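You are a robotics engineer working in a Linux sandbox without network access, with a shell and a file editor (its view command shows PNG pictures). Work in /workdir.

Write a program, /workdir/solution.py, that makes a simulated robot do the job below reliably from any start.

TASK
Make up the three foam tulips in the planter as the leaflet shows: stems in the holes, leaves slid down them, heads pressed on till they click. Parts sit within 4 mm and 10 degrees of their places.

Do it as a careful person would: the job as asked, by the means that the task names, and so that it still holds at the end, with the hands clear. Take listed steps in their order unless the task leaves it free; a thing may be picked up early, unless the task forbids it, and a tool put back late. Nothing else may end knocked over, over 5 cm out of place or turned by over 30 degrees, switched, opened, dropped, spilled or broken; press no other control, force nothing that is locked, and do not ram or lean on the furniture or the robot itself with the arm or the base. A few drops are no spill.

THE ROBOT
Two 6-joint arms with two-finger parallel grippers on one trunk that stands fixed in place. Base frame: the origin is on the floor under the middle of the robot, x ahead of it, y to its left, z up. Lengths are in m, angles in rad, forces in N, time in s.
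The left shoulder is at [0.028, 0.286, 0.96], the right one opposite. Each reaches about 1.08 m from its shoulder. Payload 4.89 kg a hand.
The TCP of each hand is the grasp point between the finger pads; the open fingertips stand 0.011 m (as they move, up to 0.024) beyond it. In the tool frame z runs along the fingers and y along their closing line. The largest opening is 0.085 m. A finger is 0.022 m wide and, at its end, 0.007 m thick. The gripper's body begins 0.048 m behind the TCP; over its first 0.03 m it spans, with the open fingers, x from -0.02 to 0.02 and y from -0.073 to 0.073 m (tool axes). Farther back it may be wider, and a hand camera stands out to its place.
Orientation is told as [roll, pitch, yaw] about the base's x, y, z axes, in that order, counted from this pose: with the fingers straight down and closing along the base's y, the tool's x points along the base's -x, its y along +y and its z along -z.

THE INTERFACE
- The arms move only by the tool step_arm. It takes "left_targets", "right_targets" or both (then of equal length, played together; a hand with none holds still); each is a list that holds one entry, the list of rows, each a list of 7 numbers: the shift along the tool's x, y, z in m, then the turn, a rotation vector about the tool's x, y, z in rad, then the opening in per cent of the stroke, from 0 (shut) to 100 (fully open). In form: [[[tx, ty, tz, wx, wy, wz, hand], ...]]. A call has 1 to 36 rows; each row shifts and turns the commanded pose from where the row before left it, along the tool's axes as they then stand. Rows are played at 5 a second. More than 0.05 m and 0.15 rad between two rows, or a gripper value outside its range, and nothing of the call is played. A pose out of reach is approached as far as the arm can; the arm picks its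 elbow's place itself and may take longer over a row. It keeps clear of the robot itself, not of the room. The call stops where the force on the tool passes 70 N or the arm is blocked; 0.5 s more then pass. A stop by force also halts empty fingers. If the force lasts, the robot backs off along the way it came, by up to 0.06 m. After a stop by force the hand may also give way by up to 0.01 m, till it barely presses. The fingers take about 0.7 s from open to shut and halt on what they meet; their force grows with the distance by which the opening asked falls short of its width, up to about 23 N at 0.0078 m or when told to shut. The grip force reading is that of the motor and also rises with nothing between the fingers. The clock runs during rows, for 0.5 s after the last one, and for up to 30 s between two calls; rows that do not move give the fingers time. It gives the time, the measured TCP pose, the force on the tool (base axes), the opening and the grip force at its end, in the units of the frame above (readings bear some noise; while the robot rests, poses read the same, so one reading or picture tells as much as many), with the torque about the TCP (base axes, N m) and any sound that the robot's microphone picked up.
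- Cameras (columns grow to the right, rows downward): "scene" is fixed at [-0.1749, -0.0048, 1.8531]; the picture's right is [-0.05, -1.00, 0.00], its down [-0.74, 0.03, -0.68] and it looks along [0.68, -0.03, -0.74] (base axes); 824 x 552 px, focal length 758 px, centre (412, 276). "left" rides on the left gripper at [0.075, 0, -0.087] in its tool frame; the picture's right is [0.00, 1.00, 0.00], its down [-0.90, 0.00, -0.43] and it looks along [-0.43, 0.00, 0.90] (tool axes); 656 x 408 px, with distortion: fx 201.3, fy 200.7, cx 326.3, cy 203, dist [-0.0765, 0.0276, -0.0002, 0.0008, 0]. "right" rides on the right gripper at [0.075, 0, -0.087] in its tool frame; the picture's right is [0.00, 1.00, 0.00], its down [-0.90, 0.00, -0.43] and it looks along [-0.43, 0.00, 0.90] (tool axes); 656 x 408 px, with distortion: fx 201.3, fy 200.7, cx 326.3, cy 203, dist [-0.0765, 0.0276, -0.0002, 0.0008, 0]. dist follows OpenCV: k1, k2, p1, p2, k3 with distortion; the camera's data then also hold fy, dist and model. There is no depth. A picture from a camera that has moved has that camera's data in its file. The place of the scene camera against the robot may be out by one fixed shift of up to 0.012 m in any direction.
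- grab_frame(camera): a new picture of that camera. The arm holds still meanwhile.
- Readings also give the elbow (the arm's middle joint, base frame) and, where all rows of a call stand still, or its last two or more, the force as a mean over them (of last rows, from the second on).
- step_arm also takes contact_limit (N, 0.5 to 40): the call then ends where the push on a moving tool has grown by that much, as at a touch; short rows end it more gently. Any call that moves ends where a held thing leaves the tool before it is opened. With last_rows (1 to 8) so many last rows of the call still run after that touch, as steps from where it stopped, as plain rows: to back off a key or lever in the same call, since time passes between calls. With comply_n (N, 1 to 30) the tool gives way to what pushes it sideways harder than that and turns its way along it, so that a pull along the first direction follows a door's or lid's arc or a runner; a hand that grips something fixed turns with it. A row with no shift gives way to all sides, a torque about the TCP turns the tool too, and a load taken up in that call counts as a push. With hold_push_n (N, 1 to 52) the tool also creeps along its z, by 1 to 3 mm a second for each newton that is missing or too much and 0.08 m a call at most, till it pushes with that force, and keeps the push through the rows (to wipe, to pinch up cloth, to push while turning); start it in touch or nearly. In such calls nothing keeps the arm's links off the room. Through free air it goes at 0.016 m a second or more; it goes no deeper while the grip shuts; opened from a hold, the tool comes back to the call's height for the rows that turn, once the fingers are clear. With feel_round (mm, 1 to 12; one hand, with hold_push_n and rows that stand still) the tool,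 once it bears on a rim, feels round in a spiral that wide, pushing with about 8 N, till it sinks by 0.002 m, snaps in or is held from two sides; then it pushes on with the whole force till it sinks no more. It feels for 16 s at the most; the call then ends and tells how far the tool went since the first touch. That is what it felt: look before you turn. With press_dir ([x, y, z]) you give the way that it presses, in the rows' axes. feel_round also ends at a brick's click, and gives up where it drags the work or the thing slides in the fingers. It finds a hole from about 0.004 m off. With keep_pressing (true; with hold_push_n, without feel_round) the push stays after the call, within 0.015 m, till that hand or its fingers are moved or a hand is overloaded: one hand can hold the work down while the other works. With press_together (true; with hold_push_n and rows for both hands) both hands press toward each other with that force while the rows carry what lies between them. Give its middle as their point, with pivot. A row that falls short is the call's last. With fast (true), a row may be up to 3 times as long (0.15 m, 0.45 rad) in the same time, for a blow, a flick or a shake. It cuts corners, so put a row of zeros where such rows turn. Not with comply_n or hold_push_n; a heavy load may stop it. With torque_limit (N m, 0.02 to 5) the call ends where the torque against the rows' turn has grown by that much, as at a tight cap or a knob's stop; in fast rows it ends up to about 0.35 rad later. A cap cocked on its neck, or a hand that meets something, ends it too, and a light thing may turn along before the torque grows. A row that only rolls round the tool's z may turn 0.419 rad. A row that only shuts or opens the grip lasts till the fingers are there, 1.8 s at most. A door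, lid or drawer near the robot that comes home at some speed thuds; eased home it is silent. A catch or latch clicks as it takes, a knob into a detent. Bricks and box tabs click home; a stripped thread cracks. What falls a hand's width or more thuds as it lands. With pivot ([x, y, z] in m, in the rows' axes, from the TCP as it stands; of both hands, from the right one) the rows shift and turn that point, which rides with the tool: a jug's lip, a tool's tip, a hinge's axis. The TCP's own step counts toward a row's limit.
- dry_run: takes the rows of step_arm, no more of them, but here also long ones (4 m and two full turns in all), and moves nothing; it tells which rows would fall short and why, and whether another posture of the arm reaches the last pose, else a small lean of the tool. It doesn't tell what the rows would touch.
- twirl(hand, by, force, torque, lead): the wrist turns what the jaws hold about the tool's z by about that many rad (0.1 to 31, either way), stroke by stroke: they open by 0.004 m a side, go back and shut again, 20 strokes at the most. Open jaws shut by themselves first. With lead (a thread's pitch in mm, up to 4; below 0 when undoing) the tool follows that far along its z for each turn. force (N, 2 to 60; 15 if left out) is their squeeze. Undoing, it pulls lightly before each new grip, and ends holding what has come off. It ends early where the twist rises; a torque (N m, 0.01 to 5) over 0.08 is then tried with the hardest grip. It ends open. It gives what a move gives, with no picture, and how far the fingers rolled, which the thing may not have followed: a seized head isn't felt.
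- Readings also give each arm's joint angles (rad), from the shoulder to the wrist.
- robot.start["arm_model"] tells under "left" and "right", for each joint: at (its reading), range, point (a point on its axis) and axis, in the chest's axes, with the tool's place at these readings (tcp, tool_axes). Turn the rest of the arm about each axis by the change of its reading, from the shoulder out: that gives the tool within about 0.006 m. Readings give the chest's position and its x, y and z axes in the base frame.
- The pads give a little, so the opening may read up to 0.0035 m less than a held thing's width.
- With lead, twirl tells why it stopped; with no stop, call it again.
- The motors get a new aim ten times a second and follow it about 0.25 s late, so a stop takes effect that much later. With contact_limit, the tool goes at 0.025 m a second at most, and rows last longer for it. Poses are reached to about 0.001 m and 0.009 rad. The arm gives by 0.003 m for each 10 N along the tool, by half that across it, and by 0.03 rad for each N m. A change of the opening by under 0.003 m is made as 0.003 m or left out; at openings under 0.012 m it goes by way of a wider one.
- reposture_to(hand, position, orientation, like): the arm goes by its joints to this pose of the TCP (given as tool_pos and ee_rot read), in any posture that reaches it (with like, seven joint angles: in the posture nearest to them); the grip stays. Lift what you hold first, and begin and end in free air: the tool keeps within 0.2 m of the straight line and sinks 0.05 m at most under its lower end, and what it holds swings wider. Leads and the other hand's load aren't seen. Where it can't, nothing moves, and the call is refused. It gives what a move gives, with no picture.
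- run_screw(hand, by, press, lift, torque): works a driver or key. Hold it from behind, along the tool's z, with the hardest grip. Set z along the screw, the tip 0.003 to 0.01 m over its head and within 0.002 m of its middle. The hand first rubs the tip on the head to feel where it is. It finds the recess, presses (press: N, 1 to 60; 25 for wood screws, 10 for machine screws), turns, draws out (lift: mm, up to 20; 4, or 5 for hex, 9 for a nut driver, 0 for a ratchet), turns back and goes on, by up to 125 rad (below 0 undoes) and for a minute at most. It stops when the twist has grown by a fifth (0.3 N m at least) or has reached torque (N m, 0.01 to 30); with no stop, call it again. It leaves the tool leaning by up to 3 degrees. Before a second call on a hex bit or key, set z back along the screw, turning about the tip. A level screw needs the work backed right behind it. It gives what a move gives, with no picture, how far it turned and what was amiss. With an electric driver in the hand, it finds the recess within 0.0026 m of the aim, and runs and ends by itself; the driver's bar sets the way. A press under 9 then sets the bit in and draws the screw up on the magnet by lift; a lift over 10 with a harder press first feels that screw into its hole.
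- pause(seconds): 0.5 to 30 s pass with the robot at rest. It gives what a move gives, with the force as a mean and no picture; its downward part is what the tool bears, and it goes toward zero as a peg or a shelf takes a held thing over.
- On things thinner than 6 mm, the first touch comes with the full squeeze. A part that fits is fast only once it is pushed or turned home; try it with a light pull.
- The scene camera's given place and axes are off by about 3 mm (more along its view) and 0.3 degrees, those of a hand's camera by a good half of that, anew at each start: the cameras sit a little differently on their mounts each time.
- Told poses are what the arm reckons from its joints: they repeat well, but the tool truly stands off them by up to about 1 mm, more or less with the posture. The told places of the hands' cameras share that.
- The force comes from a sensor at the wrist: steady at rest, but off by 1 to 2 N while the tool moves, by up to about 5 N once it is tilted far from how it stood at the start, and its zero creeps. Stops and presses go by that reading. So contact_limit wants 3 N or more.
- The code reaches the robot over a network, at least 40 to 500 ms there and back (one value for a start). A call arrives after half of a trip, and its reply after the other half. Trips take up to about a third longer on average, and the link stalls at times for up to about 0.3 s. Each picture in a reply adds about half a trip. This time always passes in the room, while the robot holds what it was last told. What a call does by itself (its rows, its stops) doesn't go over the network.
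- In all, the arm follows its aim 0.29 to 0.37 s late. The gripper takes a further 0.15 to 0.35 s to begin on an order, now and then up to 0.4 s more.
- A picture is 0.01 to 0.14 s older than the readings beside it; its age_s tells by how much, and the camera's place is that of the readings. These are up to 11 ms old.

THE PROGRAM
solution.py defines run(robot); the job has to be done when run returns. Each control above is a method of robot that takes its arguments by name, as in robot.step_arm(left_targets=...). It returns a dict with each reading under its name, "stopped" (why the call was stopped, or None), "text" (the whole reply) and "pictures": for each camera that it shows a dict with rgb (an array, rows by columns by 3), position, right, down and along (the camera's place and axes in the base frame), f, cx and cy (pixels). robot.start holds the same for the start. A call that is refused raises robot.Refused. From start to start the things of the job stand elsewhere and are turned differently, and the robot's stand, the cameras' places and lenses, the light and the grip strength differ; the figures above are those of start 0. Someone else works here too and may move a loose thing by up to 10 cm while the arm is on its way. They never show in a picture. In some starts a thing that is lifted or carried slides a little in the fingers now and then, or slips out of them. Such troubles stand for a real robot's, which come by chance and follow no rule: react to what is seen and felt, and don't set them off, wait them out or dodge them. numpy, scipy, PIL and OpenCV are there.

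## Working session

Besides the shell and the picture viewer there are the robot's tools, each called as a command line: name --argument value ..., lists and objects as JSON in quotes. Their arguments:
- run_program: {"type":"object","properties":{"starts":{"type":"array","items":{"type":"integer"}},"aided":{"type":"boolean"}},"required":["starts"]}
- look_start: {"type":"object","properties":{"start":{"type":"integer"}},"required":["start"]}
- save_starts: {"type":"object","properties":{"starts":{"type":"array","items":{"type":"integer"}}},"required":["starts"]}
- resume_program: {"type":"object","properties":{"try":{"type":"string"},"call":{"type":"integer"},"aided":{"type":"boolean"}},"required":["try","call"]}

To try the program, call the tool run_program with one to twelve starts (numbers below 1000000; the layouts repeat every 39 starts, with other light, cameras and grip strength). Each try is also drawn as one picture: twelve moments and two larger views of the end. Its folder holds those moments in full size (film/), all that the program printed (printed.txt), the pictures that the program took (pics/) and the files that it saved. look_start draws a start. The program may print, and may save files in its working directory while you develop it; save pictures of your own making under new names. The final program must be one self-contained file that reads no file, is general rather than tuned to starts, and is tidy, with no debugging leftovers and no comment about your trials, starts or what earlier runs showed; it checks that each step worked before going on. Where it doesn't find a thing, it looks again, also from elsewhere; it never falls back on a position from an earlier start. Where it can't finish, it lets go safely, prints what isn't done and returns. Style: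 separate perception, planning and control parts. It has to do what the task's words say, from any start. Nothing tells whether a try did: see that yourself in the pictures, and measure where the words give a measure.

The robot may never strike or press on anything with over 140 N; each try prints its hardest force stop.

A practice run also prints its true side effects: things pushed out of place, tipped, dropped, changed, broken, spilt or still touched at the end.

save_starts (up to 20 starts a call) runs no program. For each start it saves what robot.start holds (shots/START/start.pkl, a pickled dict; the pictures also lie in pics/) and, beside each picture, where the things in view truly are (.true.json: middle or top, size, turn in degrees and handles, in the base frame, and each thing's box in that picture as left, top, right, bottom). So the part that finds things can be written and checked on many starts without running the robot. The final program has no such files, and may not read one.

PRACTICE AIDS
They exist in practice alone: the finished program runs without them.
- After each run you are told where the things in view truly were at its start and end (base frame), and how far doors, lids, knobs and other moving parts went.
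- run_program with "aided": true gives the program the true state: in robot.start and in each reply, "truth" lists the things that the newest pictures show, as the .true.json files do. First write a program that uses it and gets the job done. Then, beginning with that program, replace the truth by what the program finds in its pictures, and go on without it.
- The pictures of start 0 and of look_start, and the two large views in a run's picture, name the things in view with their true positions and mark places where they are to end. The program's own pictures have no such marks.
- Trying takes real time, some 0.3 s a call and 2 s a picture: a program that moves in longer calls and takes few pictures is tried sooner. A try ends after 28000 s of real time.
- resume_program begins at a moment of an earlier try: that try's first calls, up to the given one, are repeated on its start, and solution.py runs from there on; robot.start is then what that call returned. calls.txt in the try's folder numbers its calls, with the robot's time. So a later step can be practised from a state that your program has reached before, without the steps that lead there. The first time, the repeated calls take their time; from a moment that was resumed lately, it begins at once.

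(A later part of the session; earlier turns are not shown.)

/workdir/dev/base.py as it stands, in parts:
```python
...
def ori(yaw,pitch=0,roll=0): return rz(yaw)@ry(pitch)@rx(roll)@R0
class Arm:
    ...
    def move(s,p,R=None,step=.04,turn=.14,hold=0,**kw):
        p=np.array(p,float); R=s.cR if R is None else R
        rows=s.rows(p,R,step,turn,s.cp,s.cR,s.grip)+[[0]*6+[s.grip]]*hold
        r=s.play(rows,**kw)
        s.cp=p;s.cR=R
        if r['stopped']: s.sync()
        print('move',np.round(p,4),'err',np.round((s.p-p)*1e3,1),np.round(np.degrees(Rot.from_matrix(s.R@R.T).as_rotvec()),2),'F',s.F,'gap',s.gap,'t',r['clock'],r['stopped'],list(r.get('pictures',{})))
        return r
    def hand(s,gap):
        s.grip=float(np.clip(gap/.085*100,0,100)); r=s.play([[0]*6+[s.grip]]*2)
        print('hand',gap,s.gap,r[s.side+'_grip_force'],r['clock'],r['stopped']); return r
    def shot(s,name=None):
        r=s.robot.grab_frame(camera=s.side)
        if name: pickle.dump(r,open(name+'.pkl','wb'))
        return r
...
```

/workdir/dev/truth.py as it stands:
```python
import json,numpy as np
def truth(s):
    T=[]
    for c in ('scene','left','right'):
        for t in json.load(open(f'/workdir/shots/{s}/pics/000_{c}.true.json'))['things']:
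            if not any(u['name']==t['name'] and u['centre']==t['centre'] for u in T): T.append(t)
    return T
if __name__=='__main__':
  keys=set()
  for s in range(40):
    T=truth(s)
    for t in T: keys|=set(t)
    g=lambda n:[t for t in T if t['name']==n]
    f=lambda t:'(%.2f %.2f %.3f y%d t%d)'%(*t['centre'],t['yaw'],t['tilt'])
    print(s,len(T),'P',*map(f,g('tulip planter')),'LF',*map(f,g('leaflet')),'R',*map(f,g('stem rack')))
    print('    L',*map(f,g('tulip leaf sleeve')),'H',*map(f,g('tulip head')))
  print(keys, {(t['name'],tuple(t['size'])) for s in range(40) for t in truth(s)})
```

```bash
cd /workdir; ls runs/004_start0 runs/004_start0/*/ ; head -c 5000 runs/004_start0/printed.txt | cut -c1-900; head -5 runs/004_start0/calls.txt
```

```text
runs/004_start0:
a0.pkl
calls.txt
film
film.png
lf0.pkl
lf1.pkl
lf2.pkl
lf3.pkl
lf4.pkl
lf5.pkl
lf6.pkl
o0.pkl
o1.pkl
o2.pkl
o3.pkl
o4.pkl
pics
printed.txt
solution.py

runs/004_start0/film/:
00_0s.png
01_5s.png
02_12s.png
03_12s.png
04_18s.png
05_25s.png
06_31s.png
07_37s.png
08_43s.png
09_43s.png
10_48s.png
11_48s.png

runs/004_start0/pics/:
000_left.json
000_left.png
000_right.json
000_right.png
000_scene.json
000_scene.png
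003_right.json
003_right.png
006_right.json
006_right.png
008_right.json
008_right.png
011_right.json
011_right.png
013_right.json
013_right.png
015_right.json
015_right.png
018_right.json
018_right.png
020_right.json
020_right.png
025_right.json
025_right.png
030_right.json
030_right.png
035_right.json
035_right.png
039_right.json
039_right.png
044_right.json
044_right.png
[{'name': 'tulip planter', 'centre': [0.744, -0.089, 0.749], 'size': [0.164, 0.074, 0.058], 'yaw': -50.0, 'tilt': 0, 'foot_top_z': [0.72, 0.778]}, {'name': 'tulip stem', 'centre': [0.847, -0.215, 0.796], 'size': [0.006, 0.006, 0.14], 'yaw': -71.0, 'tilt': 1, 'foot_top_z': [0.726, 0.866]}, {'name': 'tulip stem', 'centre': [0.905, -0.195, 0.796], 'size': [0.006, 0.006, 0.14], 'yaw': -71.0, 'tilt': 1, 'foot_top_z': [0.726, 0.866]}, {'name': 'tulip stem', 'centre': [0.964, -0.175, 0.796], 'size': [0.006, 0.006, 0.14], 'yaw': -71.0, 'tilt': 1, 'foot_top_z': [0.726, 0.866]}, {'name': 'tulip leaf sleeve', 'centre': [0.465, 0.163, 0.757], 'size': [0.064, 0.019, 0.075], 'yaw': -10.0, 'tilt': 0, 'foot_top_z': [0.72, 0.795]}, {'name': 'tulip leaf sleeve', 'centre': [0.625, -0.079, 0.757], 'size': [0.064, 0.019, 0.075], 'yaw': 128.0, 'tilt': 0, 'foot_top_z': [0.72, 0.795]}, {'name': 'tulip leaf slee
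['Refused', 'start']
move [0.4  0.45 1.1 ] err [ 0.4 -0.1  0. ] [-0.17 -0.17 -0.  ] F [0.1 0.  0.4] gap 0.0853 t 2.4 None []
clock: 2.4
left_tool_pos: [0.4004, 0.4499, 1.1]
left_ee_rot: [-0.005, -0.003, 0.0]
left_wrist_force: [0.1, 0.0, 0.4]
left_torque: [0.02, 0.02, 0.01]
left_finger_gap: 0.0853
left_grip_force: 0.0
left_joint angles: [-0.494, -0.433, 0.0, 2.014, 1.581, 1.566, -0.494]
left_elbow: [-0.094, 0.3291, 1.3458]
right_tool_pos: [0.597, -0.3102, 1.0208]
right_ee_rot: [0.002, 0.0, 0.002]
right_wrist_force: [0.0, 0.1, 0.1]
right_torque: [-0.02, 0.01, -0.01]
right_finger_gap: 0.0853
right_grip_force: 0.0
right_joint angles: [-0.045, 0.136, 0.0, 1.74, 1.876, 1.569, -0.047]
right_elbow: [0.118, -0.416, 1.3811]
left joints allow a turn about the tool's z of: [2.443, -3.491]
chest position: [0.0001, 0.0, 0.96]
chest axes: [[1.0, 0.0001, 0.0], [-0.0001, 1.0, 0.0], [0.0, 0.0, 1.0]]
move [ 0.62 -0.05  1.05] err [0.3 0.3 0.5] [0.08 0.08 0.01] F [ 0.1 -0.6  0.2] gap 0.0853 t 4.9 None []
dict_keys(['stopped', 'text', 'taken', 'truth', 'pictures']) taken
move [0.7151 0.0622 0.945 ] err [ 0.1 -0.2  0.1] [ 0.11  0.11 -0.2 ] F [-0.4  1.   1.1] gap 0.0853 t 7.4 None []
move [ 0.8346 -0.0299  0.8575] err [ 0.4 -0.3  0.1] [ 0.11  0.11 -0.2 ] F [-0.4  1.   1. ] gap 0.0853 t 9.8 None []
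move [0.7627 0.0395 0.8575] err [-0.4 -0.4  0.1] [ 0.11  0.11 -0.2 ] F [-0.5  0.4  1. ] gap 0.0853 t 11.8 None []
move [0.6908 0.109  0.8575] err [ 0.3 -0.5  0.1] [ 0.11  0.11 -0.2 ] F [0.  0.5 0.6] gap 0.0853 t 13.7 None []
move [0.6188 0.1785 0.8575] err [ 0.3 -0.1  0.5] [ 0.11  0.11 -0.2 ] F [0.2 0.6 0.4] gap 0.0853 t 15.7 None []
move [0.8002 0.0784 0.9475] err [-0.  -0.7 -0.2] [ 0.11  0.11 -0.2 ] F [-1.2  1.2  0.6] gap 0.0853 t 18.3 None []
move [0.6923 0.1826 0.9475] err [ 0.3 -0.4  0.3] [ 0.11  0.11 -0.2 ] F [-0.2  0.4  0.7] gap 0.0853 t 20.5 None []
move [ 0.65 -0.1   1.  ] err [ 0.  -0.6  0.6] [ 0.53 -0.03 -0.22] F [0.7 0.3 0.5] gap 0.0853 t 23.2 None []
move [ 0.7455 -0.0878  0.8945] err [-0.1 -0.  -0. ] [ 0.04  0.04 -0.18] F [0.2 0.2 0.8] gap 0.0853 t 24.9 None []
move [ 0.7455 -0.0878  0.8445] err [-0.3  0.2  0.5] [ 0.07 -0.09 -0.12] F [0.4 0.4 0.7] gap 0.0853 t 26.5 None []
move [ 0.7455 -0.0878  0.8945] err [-0.5 -0.2  0.2] [ 0.11 -0.13 -0.18] F [-0.4  0.1  0.4] gap 0.0853 t 28.1 None []
move [ 0.7459 -0.089   0.8945] err [ 0.1 -0.7  0.3] [ 0.   -0.11  0.11] F [-0.1  0.3  0.4] gap 0.0853 t 29.9 None []
move [ 0.7459 -0.089   0.8445] err [ 0.  -0.3  0.1] [-0.11 -0.11  0.17] F [-0.1 -0.1  0.7] gap 0.0853 t 31.4 None []
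move [ 0.7459 -0.089   0.8945] err [ 0.1 -0.2  0.5] [ 0.   -0.17  0.17] F [ 0.   0.  -0.3] gap 0.0853 t 33.2 None []
move [ 0.6675 -0.1628  0.8765] err [-0.2 -0.   0.2] [ 0.02 -0.21 -0.01] F [0.5 0.5 0.3] gap 0.0853 t 35.1 None []
move [ 0.6675 -0.1628  0.8265] err [-0.1  0.1 -0.3] [-0.09 -0.07 -0.12] F [0.3 0.2 0.7] gap 0.0853 t 36.6 None []
move [ 0.6675 -0.1628  0.8765] err [-0.4 -0.  -0. ] [-0.1  -0.23 -0.12] F [ 0.2  0.3 -0.1] gap 0.0
1 2.4 s step_arm
2 4.9 s step_arm
3 5.1 s grab_frame
4 7.4 s step_arm
5 7.6 s grab_frame
```

```bash
cd /workdir; cat > dev/cam.py <<'E'
import numpy as np,cv2,pickle
def proj(p,P):
    P=np.asarray(P,float); d=P-p['position']
    x=d@p['right'];y=d@p['down'];z=d@p['along']; x=x/z;y=y/z
    if 'dist' in p:
        k1,k2,p1,p2,k3=p['dist']; r=x*x+y*y; k=1+k1*r+k2*r*r+k3*r**3
        x,y=x*k+2*p1*x*y+p2*(r+2*x*x), y*k+p1*(r+2*y*y)+2*p2*x*y
    return np.stack([p['f']*x+p['cx'],p.get('fy',p['f'])*y+p['cy']],-1)
def load(f,c=None):
    r=pickle.load(open(f,'rb')); return r['pictures'][c] if c else list(r['pictures'].values())[0]
def warp(p,o,u,v,w,h,res):
    g=np.asarray(o)+(np.arange(w)-w/2)[None,:,None]*res*np.asarray(u)+(np.arange(h)-h/2)[:,None,None]*res*np.asarray(v)
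    m=proj(p,g).astype(np.float32)
    return cv2.remap(p['rgb'],m[...,0],m[...,1],cv2.INTER_CUBIC)
def save(n,im): cv2.imwrite('/workdir/view/'+n+'.png',im[:,:,::-1])
E
cd dev; python3 -c "
from cam import *
d='../runs/004_start0/'
f=lambda n:load(d+n+'.pkl')['rgb'][::-1,::-1]
save('a',np.vstack([np.hstack([f('lf0'),f('lf1')]),np.hstack([f('lf2'),f('lf5')])]))
save('b',np.vstack([np.hstack([f('o0'),f('o2')]),np.hstack([f('o3'),f('o4')])]))
"
```

```text
(no output)
```

View /workdir/view/a.png

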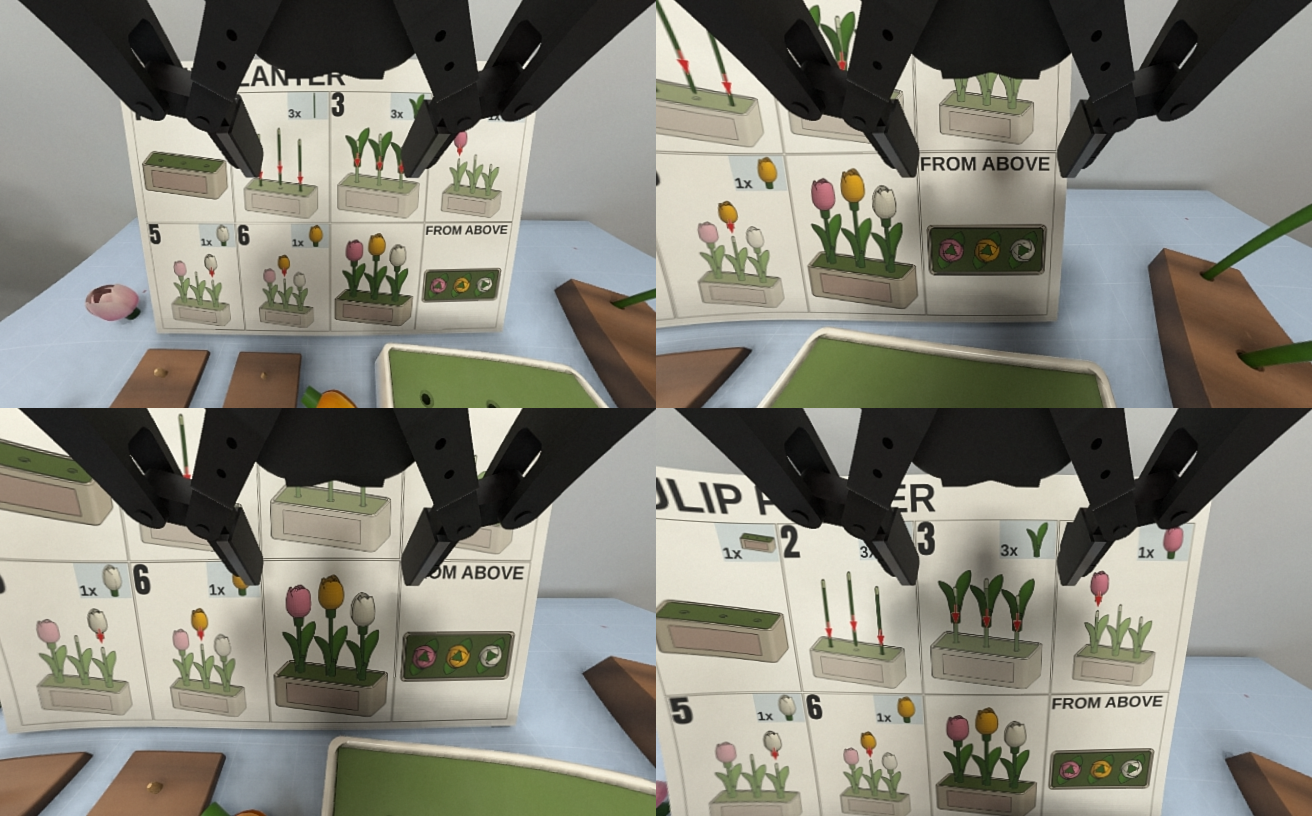

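View /workdir/view/b.png

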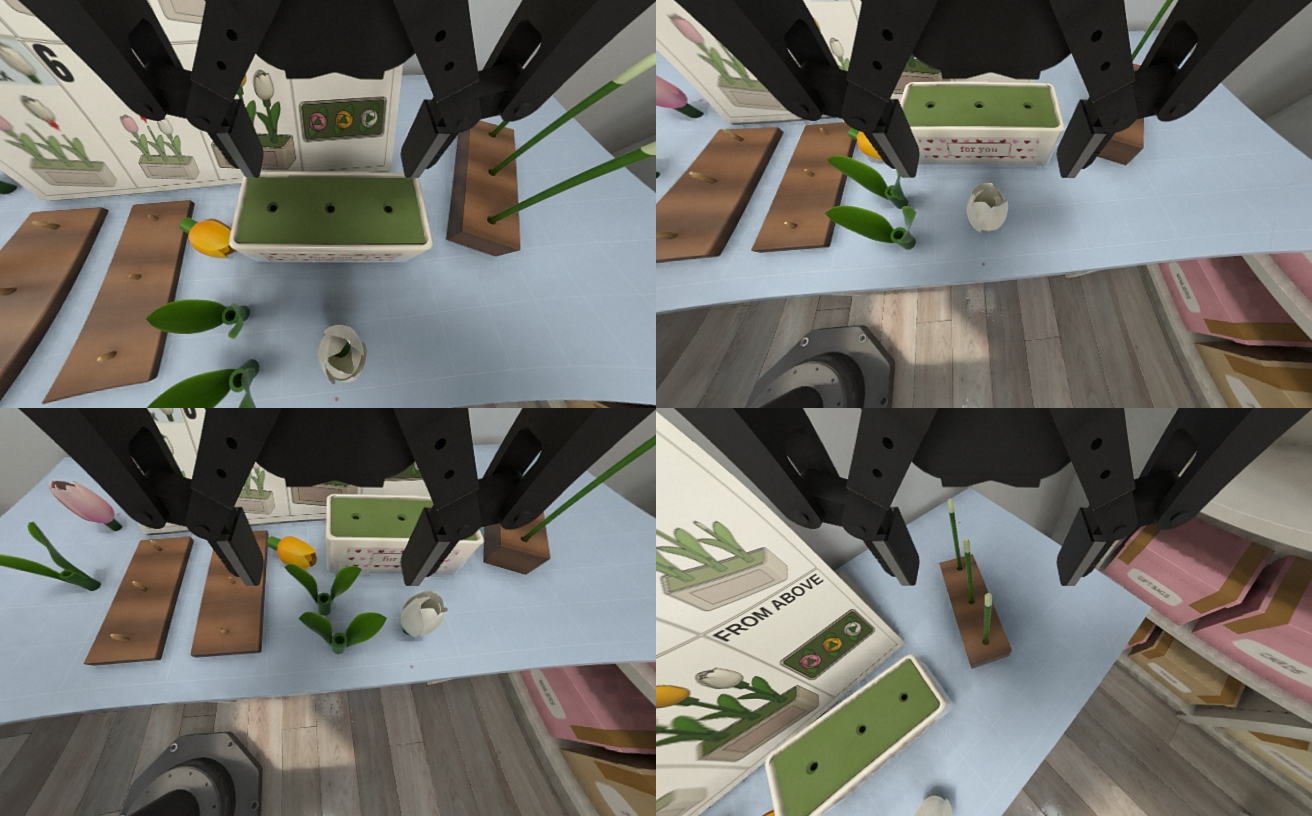

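```bash
cd /workdir/dev; python3 -c "
from cam import *
d='../runs/004_start0/'
f=lambda n:load(d+n+'.pkl')['rgb'][::-1,::-1]
a=cv2.resize(f('lf1')[210:290,260:400],None,fx=9,fy=9,interpolation=cv2.INTER_CUBIC)
b=cv2.resize(f('lf2')[160:320,265:405],None,fx=4.5,fy=4.5,interpolation=cv2.INTER_CUBIC)
c=cv2.resize(f('lf5')[130:290,265:405],None,fx=4.5,fy=4.5,interpolation=cv2.INTER_CUBIC)
a=(255*(a/255.)**.6).astype(np.uint8)
save('a',np.vstack([a,np.hstack([b,c])]))
"
```

```text
(no output)
```

View /workdir/view/a.png

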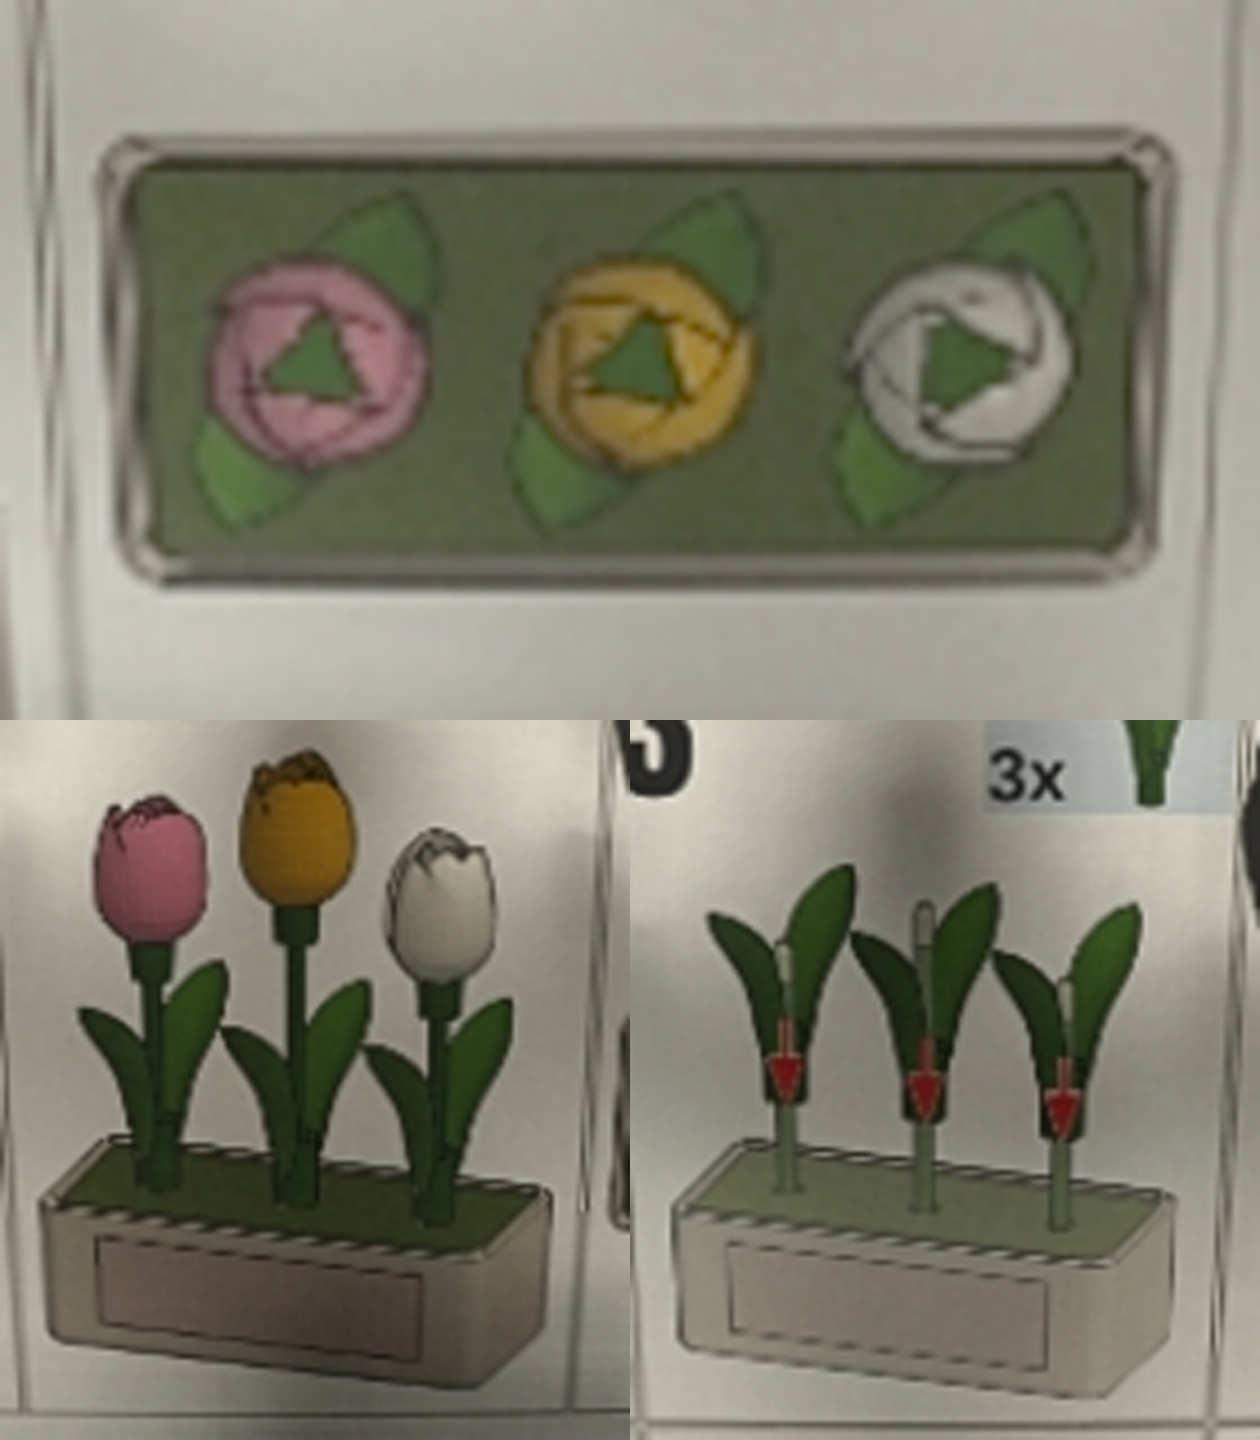

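```bash
cd /workdir/dev; cat >> cam.py <<'E'
def ray(p,uv):
    uv=np.asarray(uv,float); x=(uv[...,0]-p['cx'])/p['f']; y=(uv[...,1]-p['cy'])/p.get('fy',p['f'])
    if 'dist' in p:
        k1,k2,p1,p2,k3=p['dist']; x0,y0=x,y
        for i in range(30):
            r=x*x+y*y; k=1+k1*r+k2*r*r+k3*r**3
            x,y=(x0-2*p1*x*y-p2*(r+2*x*x))/k,(y0-p1*(r+2*y*y)-2*p2*x*y)/k
    return x[...,None]*p['right']+y[...,None]*p['down']+p['along']
def onz(p,uv,z):
    d=ray(p,uv); return p['position']+d*((z-p['position'][2])/d[...,2])[...,None]
E
cat > t1.py <<'E'
from cam import *
from truth import truth
d='../runs/004_start0/'
p=load(d+'o0.pkl')
for z in (.774,.776,.778): print(onz(p,[[655-272,407-208],[655-330,407-208.5],[655-388,407-209]],z))
p=load(d+'lf1.pkl')
y=np.radians(46); n=np.array([np.cos(y),np.sin(y),0]); u=np.array([np.sin(y),-np.cos(y),0])
# panel rectification from planter outline corners
im=p['rgb'][::-1,::-1]
P=lambda x,y:np.array([655-(260+(x+.5)/9-.5),407-(210+(y+.5)/9-.5)])
def nrm(q):
    r=ray(p,q); return np.array([r@p['right'],r@p['down']])/(r@p['along'])
src=np.array([nrm(P(*q)) for q in [(128,165),(1150,160),(1130,548),(140,556)]],np.float32)
H=cv2.getPerspectiveTransform(src,np.array([(-78,31),(78,31),(78,-31),(-78,-31)],np.float32))
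for q in [(235,532),(405,188),(552,535),(730,188),(868,532),(1060,188),(320,362),(642,362),(962,360)]:
    print(q,cv2.perspectiveTransform(nrm(P(*q))[None,None].astype(np.float32),H))
ims=[]
for s in range(39):
    T=truth(s); lf=[t for t in T if t['name']=='leaflet']
    if not lf: continue
    lf=lf[0]; y=np.radians(lf['yaw']); u=np.array([np.cos(y),np.sin(y),0]); n=np.array([-np.sin(y),np.cos(y),0])
    p=load(f'../shots/{s}/start.pkl','scene')
    up=n*.5+np.array([0,0,.866])
    o=np.array(lf['centre'])*[1,1,0]+[0,0,.72]-n*.096
    ims.append(warp(p,o+u*.105+up*.065,u,-up,220,130,.001))
while len(ims)%6: ims.append(ims[0]*0)
save('a',np.vstack([np.hstack(ims[i:i+6]) for i in range(0,len(ims),6)]))
E
python3 t1.py
```

```text
[[ 0.70991482 -0.05359816  0.774     ]
 [ 0.74177208 -0.09238933  0.774     ]
 [ 0.77358142 -0.13119559  0.774     ]]
[[ 0.70961805 -0.05465902  0.776     ]
 [ 0.74107155 -0.09295854  0.776     ]
 [ 0.77247772 -0.13127296  0.776     ]]
[[ 0.70932129 -0.05571988  0.778     ]
 [ 0.74037102 -0.09352775  0.778     ]
 [ 0.77137403 -0.13135033  0.778     ]]
(235, 532) [[[-62.940025 -27.012516]]]
(405, 188) [[[-35.87352   27.417898]]]
(552, 535) [[[-13.36288  -27.598335]]]
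(730, 188) [[[13.50908  27.201584]]]
(868, 532) [[[ 36.186016 -27.615084]]]
(1060, 188) [[[64.1907   26.801186]]]
(320, 362) [[[-49.17879    0.335789]]]
(642, 362) [[[0.40562785 0.14856252]]]
(962, 360) [[[ 4.9993755e+01 -2.0190300e-02]]]
```

View /workdir/view/a.png

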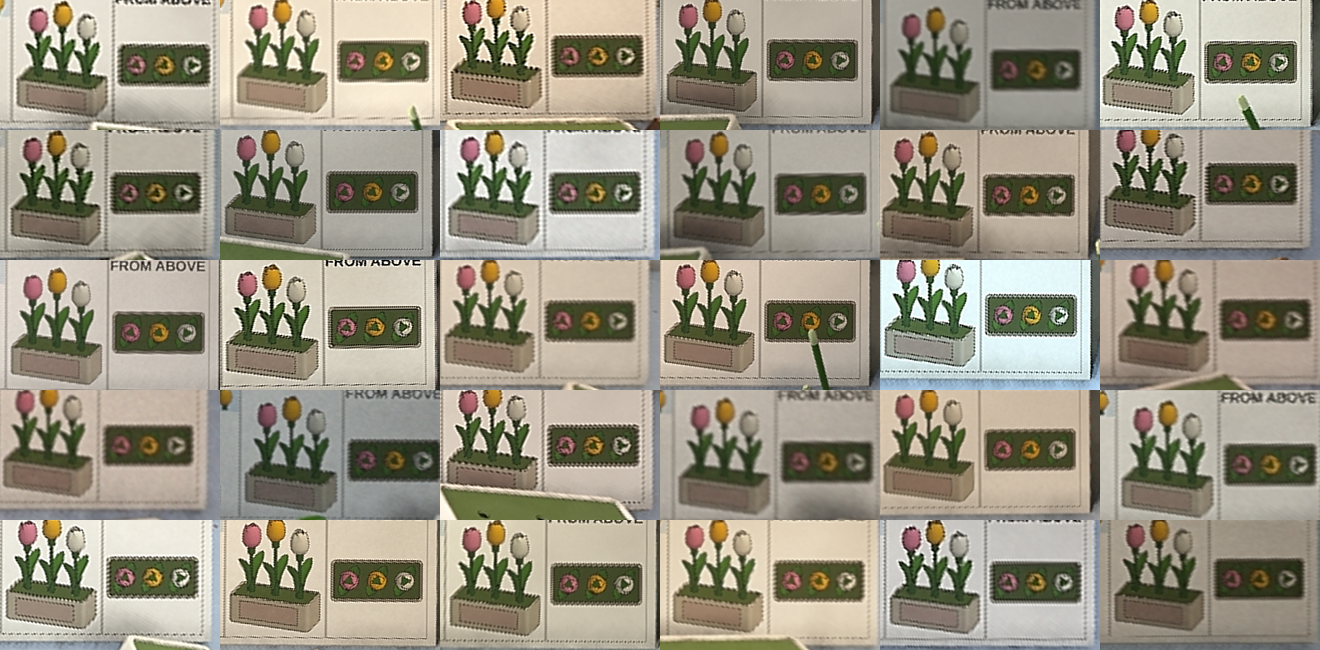

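```bash
cd /workdir; cat dev/base.py > solution.py; cat >> solution.py <<'E'
def things(r,n): return [t for t in r['truth'] if t['name']==n]
def near(r,n,p):
    T=things(r,n)
    return min(T,key=lambda t:np.linalg.norm(np.array(t['centre'][:2])-p[:2])) if T else None
def show(r,n,p): print('   TRUE',near(r,n,np.array(p)))
def run(robot):
    L=Arm(robot,'left'); A=Arm(robot,'right')
    L.move([.40,.45,1.1])
    s=robot.start
    P=things(s,'tulip planter')[0]; pc=np.array(P['centre']); py=np.radians(P['yaw']); u=np.array([np.cos(py),np.sin(py),0])
    st=np.array([.847,-.215,0]); Z=np.array([0,0,1.])
    R=ori(py)
    A.hand(.03)
    A.move(st+Z*.95,R); A.shot('s0')
    A.move(st+Z*.855,step=.02); A.shot('s1')
    A.hand(0); show(A.shot('s2'),'tulip stem',st)
    A.move(st+Z*.93,step=.01); show(A.shot('s3'),'tulip stem',st)
    h=pc*[1,1,0]+u*.05
    A.move(h+Z*.93); A.move(h+Z*.915,hold=1); show(A.shot('s4'),'tulip stem',h)
    r=A.move(h+Z*.85,step=.005,contact_limit=6); print(r['text']); show(A.shot('s5'),'tulip stem',h)
    A.hand(.03); show(A.shot('s6'),'tulip stem',h)
    A.move(h+Z*.95); show(A.shot('s7'),'tulip stem',h)
    lf=np.array([.601,-.118,0]); R=ori(np.radians(-50))
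    A.move(lf+Z*.95,R); A.hand(.035); A.move(lf+Z*.82); A.shot('l0')
    A.move(lf+Z*.748,step=.01,contact_limit=6); show(A.shot('l1'),'tulip leaf sleeve',lf)
    A.hand(0); show(A.shot('l2'),'tulip leaf sleeve',lf)
    A.move(lf+Z*.93,step=.02); show(A.shot('l3'),'tulip leaf sleeve',lf)
    A.move(h+Z*.93,ori(py+np.radians(64))); r=A.shot('l4'); show(r,'tulip leaf sleeve',h)
    t=near(r,'tulip stem',h); l=near(r,'tulip leaf sleeve',h)
    d=(np.array(t['centre'])-l['centre'])*[1,1,0]; print(d)
    top=t['foot_top_z'][1]
    A.move(h+d+Z*(top+.028+.004),hold=1); A.shot('l5')
    r=A.move(h+d+Z*(top+.028-.03),step=.005,contact_limit=4); print(r['text']); show(A.shot('l6'),'tulip leaf sleeve',h)
    A.hand(.035); show(A.shot('l7'),'tulip leaf sleeve',h)
    A.move(h+Z*.97); r=A.shot('l8'); show(r,'tulip leaf sleeve',h); show(r,'tulip stem',h)
    hd=np.array([.666,-.164,0]); R=ori(py)
    A.move(hd+Z*.95,R); A.hand(.06); A.move(hd+Z*.83); A.shot('h0')
    A.move(hd+Z*.762,step=.01,contact_limit=6); A.shot('h1')
    A.hand(0); show(A.shot('h2'),'tulip head',hd)
    A.move(hd+Z*.95,step=.02); A.move(h+Z*.95); r=A.shot('h3'); show(r,'tulip head',h)
    t=near(r,'tulip stem',h); l=near(r,'tulip head',h)
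    d=(np.array(t['centre'])-l['centre'])*[1,1,0]; print(d)
    A.move(h+d+Z*(top+.042+.004),hold=1); A.shot('h4')
    for k in range(12):
        r=A.move(A.cp-Z*.002,step=.002,hold=1); print([l for l in r['text'].split('\n') if 'sound' in l or 'click' in l])
        if A.F[2]>25: break
    print(r['text']); r=A.shot('h5'); show(r,'tulip head',h); show(r,'tulip stem',h)
    A.hand(.06); A.move(h+Z*1.0); r=A.shot('h6'); show(r,'tulip head',h); show(r,'tulip stem',h)
E
```

```text
(no output)
```

run_program --starts '[0]' --aided true

```text
start 0: the program ran to its end; ended at 93 s after 68 calls; force stops 0; side effects: none; picture: runs/005_start0/film.png
truly, at the start (base frame, m): tulip planter middle [0.744, -0.089, 0.749], turned -50.0 degrees; tulip stem middle [0.847, -0.215, 0.796], turned -71.0 degrees; tulip stem middle [0.905, -0.195, 0.796], turned -71.0 degrees; tulip stem middle [0.964, -0.175, 0.796], turned -71.0 degrees; tulip leaf sleeve middle [0.465, 0.163, 0.757], turned -10.0 degrees; tulip leaf sleeve middle [0.625, -0.079, 0.757], turned 128.0 degrees; tulip leaf sleeve middle [0.601, -0.118, 0.757], turned -50.0 degrees; tulip head middle [0.531, 0.246, 0.75], turned -90.0 degrees; tulip head middle [0.654, -0.003, 0.738], turned -173.0 degrees; tulip head middle [0.666, -0.164, 0.75], turned -104.0 degrees; leaf board middle [0.506, 0.096, 0.733], turned -45.0 degrees; leaflet middle [0.768, 0.117, 0.853], turned -44.0 degrees; flower board middle [0.581, 0.022, 0.73], turned -45.0 degrees; stem rack middle [0.904, -0.194, 0.736], turned -71.0 degrees
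truly, at the end (base frame, m): tulip planter middle [0.744, -0.089, 0.749], turned -50.0 degrees; tulip stem middle [0.776, -0.127, 0.798], turned -70.0 degrees; tulip stem middle [0.905, -0.195, 0.796], turned -71.0 degrees; tulip stem middle [0.964, -0.175, 0.796], turned -71.0 degrees; tulip leaf sleeve middle [0.465, 0.163, 0.757], turned -10.0 degrees; tulip leaf sleeve middle [0.662, -0.096, 0.736], turned 85.0 degrees; tulip leaf sleeve middle [0.776, -0.128, 0.813], turned 15.0 degrees; tulip head middle [0.531, 0.246, 0.75], turned -90.0 degrees; tulip head middle [0.654, -0.003, 0.738], turned -173.0 degrees; tulip head middle [0.776, -0.127, 0.885], turned -103.0 degrees; stem rack middle [0.904, -0.194, 0.736], turned -71.0 degrees; leaflet middle [0.768, 0.117, 0.853], turned -44.0 degrees; flower board middle [0.581, 0.022, 0.73], turned -45.0 degrees; leaf board middle [0.506, 0.096, 0.733], turned -45.0 degrees
  0.7] gap 0.0345 t 75.8 None []
[]
move [ 0.7751 -0.1273  0.904 ] err [ 0.3  0.8 -0.7] [0.   0.   0.04] F [-0.2  0.   0.6] gap 0.0345 t 77.3 None []
[]
move [ 0.7751 -0.1273  0.902 ] err [ 0.2  0.7 -0.6] [0.   0.   0.04] F [ 0.  -0.1  1. ] gap 0.0345 t 78.9 None []
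[]
move [ 0.7751 -0.1273  0.9   ] err [-0.   0.7 -0.6] [0.   0.   0.04] F [-0.1 -0.3  0.7] gap 0.0345 t 80.3 None []
[]
move [ 0.7751 -0.1273  0.898 ] err [ 0.3  0.9 -0.5] [0.   0.   0.04] F [ 0.2 -0.1  0.6] gap 0.0345 t 81.9 None []
[]
move [ 0.7751 -0.1273  0.896 ] err [0.2 0.7 0.1] [0.   0.   0.04] F [ 0.5 -0.2  2.4] gap 0.0345 t 83.4 None []
[]
move [ 0.7751 -0.1273  0.894 ] err [0.3 0.8 1.9] [ 0.06 -0.25 -0.02] F [0.4 0.1 4.6] gap 0.0345 t 84.8 None []
[]
move [ 0.7751 -0.1273  0.892 ] err [0.7 1.  3.7] [ 0.06 -0.25 -0.02] F [0.5 0.1 8.4] gap 0.0345 t 86.3 None []
[]
move [ 0.7751 -0.1273  0.89  ] err [1.2 1.  5.4] [ 0.1  -0.29 -0.02] F [ 0.6  0.  11.7] gap 0.0345 t 87.8 None []
[]
clock: 87.8
left_tool_pos: [0.3999, 0.4501, 1.1004]
left_ee_rot: [-0.002, -0.002, 0.0]
left_wrist_force: [-0.2, 0.0, 0.3]
left_torque: [0.01, -0.03, 0.0]
left_finger_gap: 0.0853
left_grip_force: 0.0
left_joint angles: [-0.492, -0.433, 0.0, 2.012, 1.58, 1.569, -0.492]
left_elbow: [-0.0939, 0.3299, 1.3462]
right_tool_pos: [0.7763, -0.1263, 0.8954]
right_ee_rot: [0.005, -0.002, -0.873]
right_wrist_force: [0.6, 0.0, 11.7]
right_torque: [0.05, 0.09, 0.01]
right_finger_gap: 0.0345
right_grip_force: 22.4
right_joint angles: [0.215, 0.759, 0.0, 1.155, 1.918, 1.571, 1.087]
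right_elbow: [0.3441, -0.351, 1.269]
right joints allow a turn about the tool's z of: [1.92, -4.014]
chest position: [-0.0001, 0.0, 0.96]
chest axes: [[1.0, 0.0, 0.0003], [0.0, 1.0, -0.0001], [-0.0003, 0.0001, 1.0]]
   TRUE {'name': 'tulip head', 'centre': [0.777, -0.127, 0.885], 'size': [0.035, 0.035, 0.06], 'yaw': -103.0, 'tilt': 1, 'foot_top_z': [0.854, 0.915]}
   TRUE {'name': 'tulip stem', 'centre': [0.776, -0.127, 0.798], 'size': [0.006, 0.006, 0.14], 'yaw': -70.0, 'tilt': 1, 'foot_top_z': [0.728, 0.868]}
hand 0.06 0.0607 0.0 90.9 None
move [ 0.7761 -0.1273  1.    ] err [ 0.2  0.8 -0.3] [ 0.01 -0.37 -0.02] F [-0.2  0.5  0.3] gap 0.0607 t 92.4 None []
   TRUE {'name': 'tulip head', 'centre': [0.776, -0.127, 0.885], 'size': [0.035, 0.035, 0.06], 'yaw': -103.0, 'tilt': 0, 'foot_top_z': [0.855, 0.915]}
   TRUE {'name': 'tulip stem', 'centre': [0.776, -0.127, 0.798], 'size': [0.006, 0.006, 0.14], 'yaw': -70.0, 'tilt': 0, 'foot_top_z': [0.728, 0.868]}
```

```bash
cd /workdir; grep -vE "^(left_|right_|right j|chest|clock|\[\])" runs/005_start0/printed.txt | sed "s/'size': [^]]*], //" | cut -c1-170 | head -60; cd dev;  python3 -c "
from cam import *
d='../runs/005_start0/'
f=lambda n:load(d+n+'.pkl')['rgb'][::-1,::-1][20:330,170:490]
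N='s1 s2 s4 s5 l1 l2 l4 l6 l8 h2 h3 h4'.split()
save('a',np.vstack([np.hstack([f(n) for n in N[i:i+4]]) for i in (0,4,8)]))
"
```

```text
move [0.4  0.45 1.1 ] err [ 0.4 -0.1  0. ] [-0.17 -0.17 -0.  ] F [0.1 0.  0.4] gap 0.0853 t 2.4 None []
hand 0.03 0.03 0.1 4.5 None
move [ 0.847 -0.215  0.95 ] err [ 0.   0.2 -0.1] [-0.24  0.1   0.04] F [ 0.3 -0.2  0.4] gap 0.03 t 6.8 None []
move [ 0.847 -0.215  0.855] err [ 0.2 -0.2 -0.1] [-0.16  0.01  0.04] F [0.1 0.  0.8] gap 0.03 t 9.0 None []
hand 0 0.006 21.3 11.2 None
   TRUE {'name': 'tulip stem', 'centre': [0.847, -0.215, 0.796], 'yaw': -71.0, 'tilt': 1, 'foot_top_z': [0.726, 0.866]}
move [ 0.847 -0.215  0.93 ] err [-0.2 -0.3  0.2] [-0.16  0.01  0.04] F [-0.1  0.  -0.2] gap 0.006 t 14.0 None []
   TRUE {'name': 'tulip stem', 'centre': [0.847, -0.215, 0.871], 'yaw': -71.0, 'tilt': 1, 'foot_top_z': [0.801, 0.941]}
move [ 0.7761 -0.1273  0.93  ] err [-0.2  0.1 -0.3] [0.   0.   0.04] F [0.5 0.  0.1] gap 0.006 t 15.8 None []
move [ 0.7761 -0.1273  0.915 ] err [-0.1 -0.4  0.5] [ 0.13  0.11 -0.02] F [ 0.1 -0.3  0.4] gap 0.006 t 17.1 None []
   TRUE {'name': 'tulip stem', 'centre': [0.776, -0.127, 0.857], 'yaw': -71.0, 'tilt': 2, 'foot_top_z': [0.787, 0.927]}
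move [ 0.7761 -0.1273  0.85  ] err [ 0.1 -0.4  6.9] [ 0.13  0.11 -0.02] F [0.2 0.  2.1] gap 0.006 t 21.2 stopped in row 14 (right hand): the force on the tool changed by 
stopped in row 14 (right hand): the force on the tool changed by as much as was asked; the commanded pose now lies on the row's line, as far along as the tool got
   TRUE {'name': 'tulip stem', 'centre': [0.776, -0.127, 0.798], 'yaw': -70.0, 'tilt': 1, 'foot_top_z': [0.728, 0.868]}
hand 0.03 0.03 0.1 23.4 None
   TRUE {'name': 'tulip stem', 'centre': [0.776, -0.127, 0.798], 'yaw': -70.0, 'tilt': 0, 'foot_top_z': [0.728, 0.868]}
move [ 0.7761 -0.1273  0.95  ] err [ 0.3  0.4 -0.1] [-0.04 -0.04  0.  ] F [ 0.4 -0.2  0.4] gap 0.03 t 25.1 None []
   TRUE {'name': 'tulip stem', 'centre': [0.776, -0.127, 0.798], 'yaw': -70.0, 'tilt': 0, 'foot_top_z': [0.728, 0.868]}
move [ 0.601 -0.118  0.95 ] err [ 0.4  0.3 -0.7] [ 0.16 -0.01 -0.02] F [0.4 0.6 0.3] gap 0.03 t 27.4 None []
hand 0.035 0.0348 0.1 28.9 None
move [ 0.601 -0.118  0.82 ] err [ 0.7  0.6 -0.4] [ 0.09  0.07 -0.02] F [0.5 0.5 0.9] gap 0.0348 t 30.5 None []
move [ 0.601 -0.118  0.748] err [ 0.3  0.3 -0.6] [ 0.09  0.07 -0.02] F [0.1 0.  1. ] gap 0.0348 t 34.6 None []
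   TRUE {'name': 'tulip leaf sleeve', 'centre': [0.601, -0.118, 0.757], 'yaw': -50.0, 'tilt': 0, 'foot_top_z': [0.72, 0.795]}
hand 0 0.016 22.2 36.8 None
   TRUE {'name': 'tulip leaf sleeve', 'centre': [0.602, -0.118, 0.758], 'yaw': -50.0, 'tilt': 0, 'foot_top_z': [0.72, 0.795]}
move [ 0.601 -0.118  0.93 ] err [ 0.2  0.4 -0.3] [ 0.09  0.07 -0.02] F [-0.7  0.2  0. ] gap 0.016 t 40.0 None []
   TRUE {'name': 'tulip leaf sleeve', 'centre': [0.602, -0.118, 0.94], 'yaw': -50.0, 'tilt': 0, 'foot_top_z': [0.902, 0.977]}
move [ 0.7761 -0.1273  0.93  ] err [0.7 0.  0.2] [ 0.    0.   -0.31] F [0.3 0.  0.4] gap 0.0155 t 42.9 None []
   TRUE {'name': 'tulip leaf sleeve', 'centre': [0.777, -0.128, 0.94], 'yaw': 14.0, 'tilt': 0, 'foot_top_z': [0.902, 0.978]}
[-0.001  0.001 -0.   ]
move [ 0.7751 -0.1263  0.9   ] err [ 0.2  0.6 -0.4] [ 0.    0.   -0.31] F [0.2 0.2 0.4] gap 0.0155 t 44.5 None []
move [ 0.7751 -0.1263  0.866 ] err [ 0.5  0.3 -0.7] [ 0.    0.   -0.31] F [-0.2  0.   0.6] gap 0.0155 t 47.1 None []
   TRUE {'name': 'tulip leaf sleeve', 'centre': [0.776, -0.126, 0.88], 'yaw': 14.0, 'tilt': 2, 'foot_top_z': [0.842, 0.919]}
hand 0.035 0.0348 0.0 49.3 None
   TRUE {'name': 'tulip leaf sleeve', 'centre': [0.776, -0.128, 0.813], 'yaw': 15.0, 'tilt': 0, 'foot_top_z': [0.776, 0.851]}
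move [ 0.7761 -0.1273  0.97  ] err [ 0.1  0.8 -0.3] [ 0.    0.   -0.31] F [ 0.1 -0.2  0.2] gap 0.0348 t 51.1 None []
   TRUE {'name': 'tulip leaf sleeve', 'centre': [0.776, -0.128, 0.813], 'yaw': 15.0, 'tilt': 0, 'foot_top_z': [0.776, 0.851]}
   TRUE {'name': 'tulip stem', 'centre': [0.776, -0.127, 0.798], 'yaw': -70.0, 'tilt': 0, 'foot_top_z': [0.728, 0.868]}
move [ 0.666 -0.164  0.95 ] err [-0.1  0.5 -0.5] [ 0.02 -0.29 -0.02] F [0.2 0.3 0.6] gap 0.0348 t 53.9 None []
hand 0.06 0.06 0.1 55.6 None
move [ 0.666 -0.164  0.83 ] err [-0.1  0.9 -0.4] [-0.07  0.09  0.04] F [ 0.2 -0.2  0.7] gap 0.0595 t 57.0 None []
move [ 0.666 -0.164  0.762] err [ 0.2  0.8 -0.5] [0.   0.   0.04] F [0.  0.  0.8] gap 0.0595 t 61.0 None []
hand 0 0.0215 22.8 63.2 None
   TRUE {'name': 'tulip head', 'centre': [0.667, -0.164, 0.75], 'yaw': -103.0, 'tilt': 1, 'foot_top_z': [0.72, 0.78]}
move [ 0.666 -0.164  0.95 ] err [-0.2  0.9  0.1] [0.   0.   0.04] F [ 0.  -0.2  0.1] gap 0.0215 t 66.4 None []
move [ 0.7761 -0.1273  0.95  ] err [-0.   1.1 -0.6] [0.   0.   0.04] F [ 0.1 -0.1  0.7] gap 0.0215 t 67.8 None []
   TRUE {'name': 'tulip head', 'centre': [0.777, -0.127, 0.938], 'yaw': -103.0, 'tilt': 1, 'foot_top_z': [0.907, 0.968]}
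[-0.001  0.    -0.   ]
move [ 0.7751 -0.1273  0.914 ] err [ 0.5  0.7 -0.6] [0.   0.   0.04] F [ 0.2 -0.2  1. ] gap 0.0328 t 69.4 None []
move [ 0.7751 -0.1273  0.912 ] err [ 0.2  0.7 -0.6] [0.   0.   0.04] F [0.1 0.3 0.7] gap 0.0345 t 71.2 None []
move [ 0.7751 -0.1273  0.91  ] err [ 0.1  0.5 -0.6] [0.   0.   0.04] F [-0.1 -0.2  1. ] gap 0.0345 t 72.8 None []
move [ 0.7751 -0.1273  0.908 ] err [ 0.1  0.7 -0.6] [0.   0.   0.04] F [ 0.3 -0.2  0.8] gap 0.0345 t 74.3 None []
move [ 0.7751 -0.1273  0.906 ] err [ 0.1  0.7 -0.5] [0.   0.   0.04] F [0.1 0.  0.7] gap 0.0345 t 75.8 None []
move [ 0.7751 -0.1273  0.904 ] err [ 0.3  0.8 -0.7] [0.   0.   0.04] F [-0.2  0.   0.6] gap 0.0345 t 77.3 None []
move [ 0.7751 -0.1273  0.902 ] err [ 0.2  0.7 -0.6] [0.   0.   0.04] F [ 0.  -0.1  1. ] gap 0.0345 t 78.9 None []
move [ 0.7751 -0.1273  0.9   ] err [-0.   0.7 -0.6] [0.   0.   0.04] F [-0.1 -0.3  0.7] gap 0.0345 t 80.3 None []
move [ 0.7751 -0.1273  0.898 ] err [ 0.3  0.9 -0.5] [0.   0.   0.04] F [ 0.2 -0.1  0.6] gap 0.0345 t 81.9 None []
move [ 0.7751 -0.1273  0.896 ] err [0.2 0.7 0.1] [0.   0.   0.04] F [ 0.5 -0.2  2.4] gap 0.0345 t 83.4 None []
move [ 0.7751 -0.1273  0.894 ] err [0.3 0.8 1.9] [ 0.06 -0.25 -0.02] F [0.4 0.1 4.6] gap 0.0345 t 84.8 None []
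move [ 0.7751 -0.1273  0.892 ] err [0.7 1.  3.7] [ 0.06 -0.25 -0.02] F [0.5 0.1 8.4] gap 0.0345 t 86.3 None []
```

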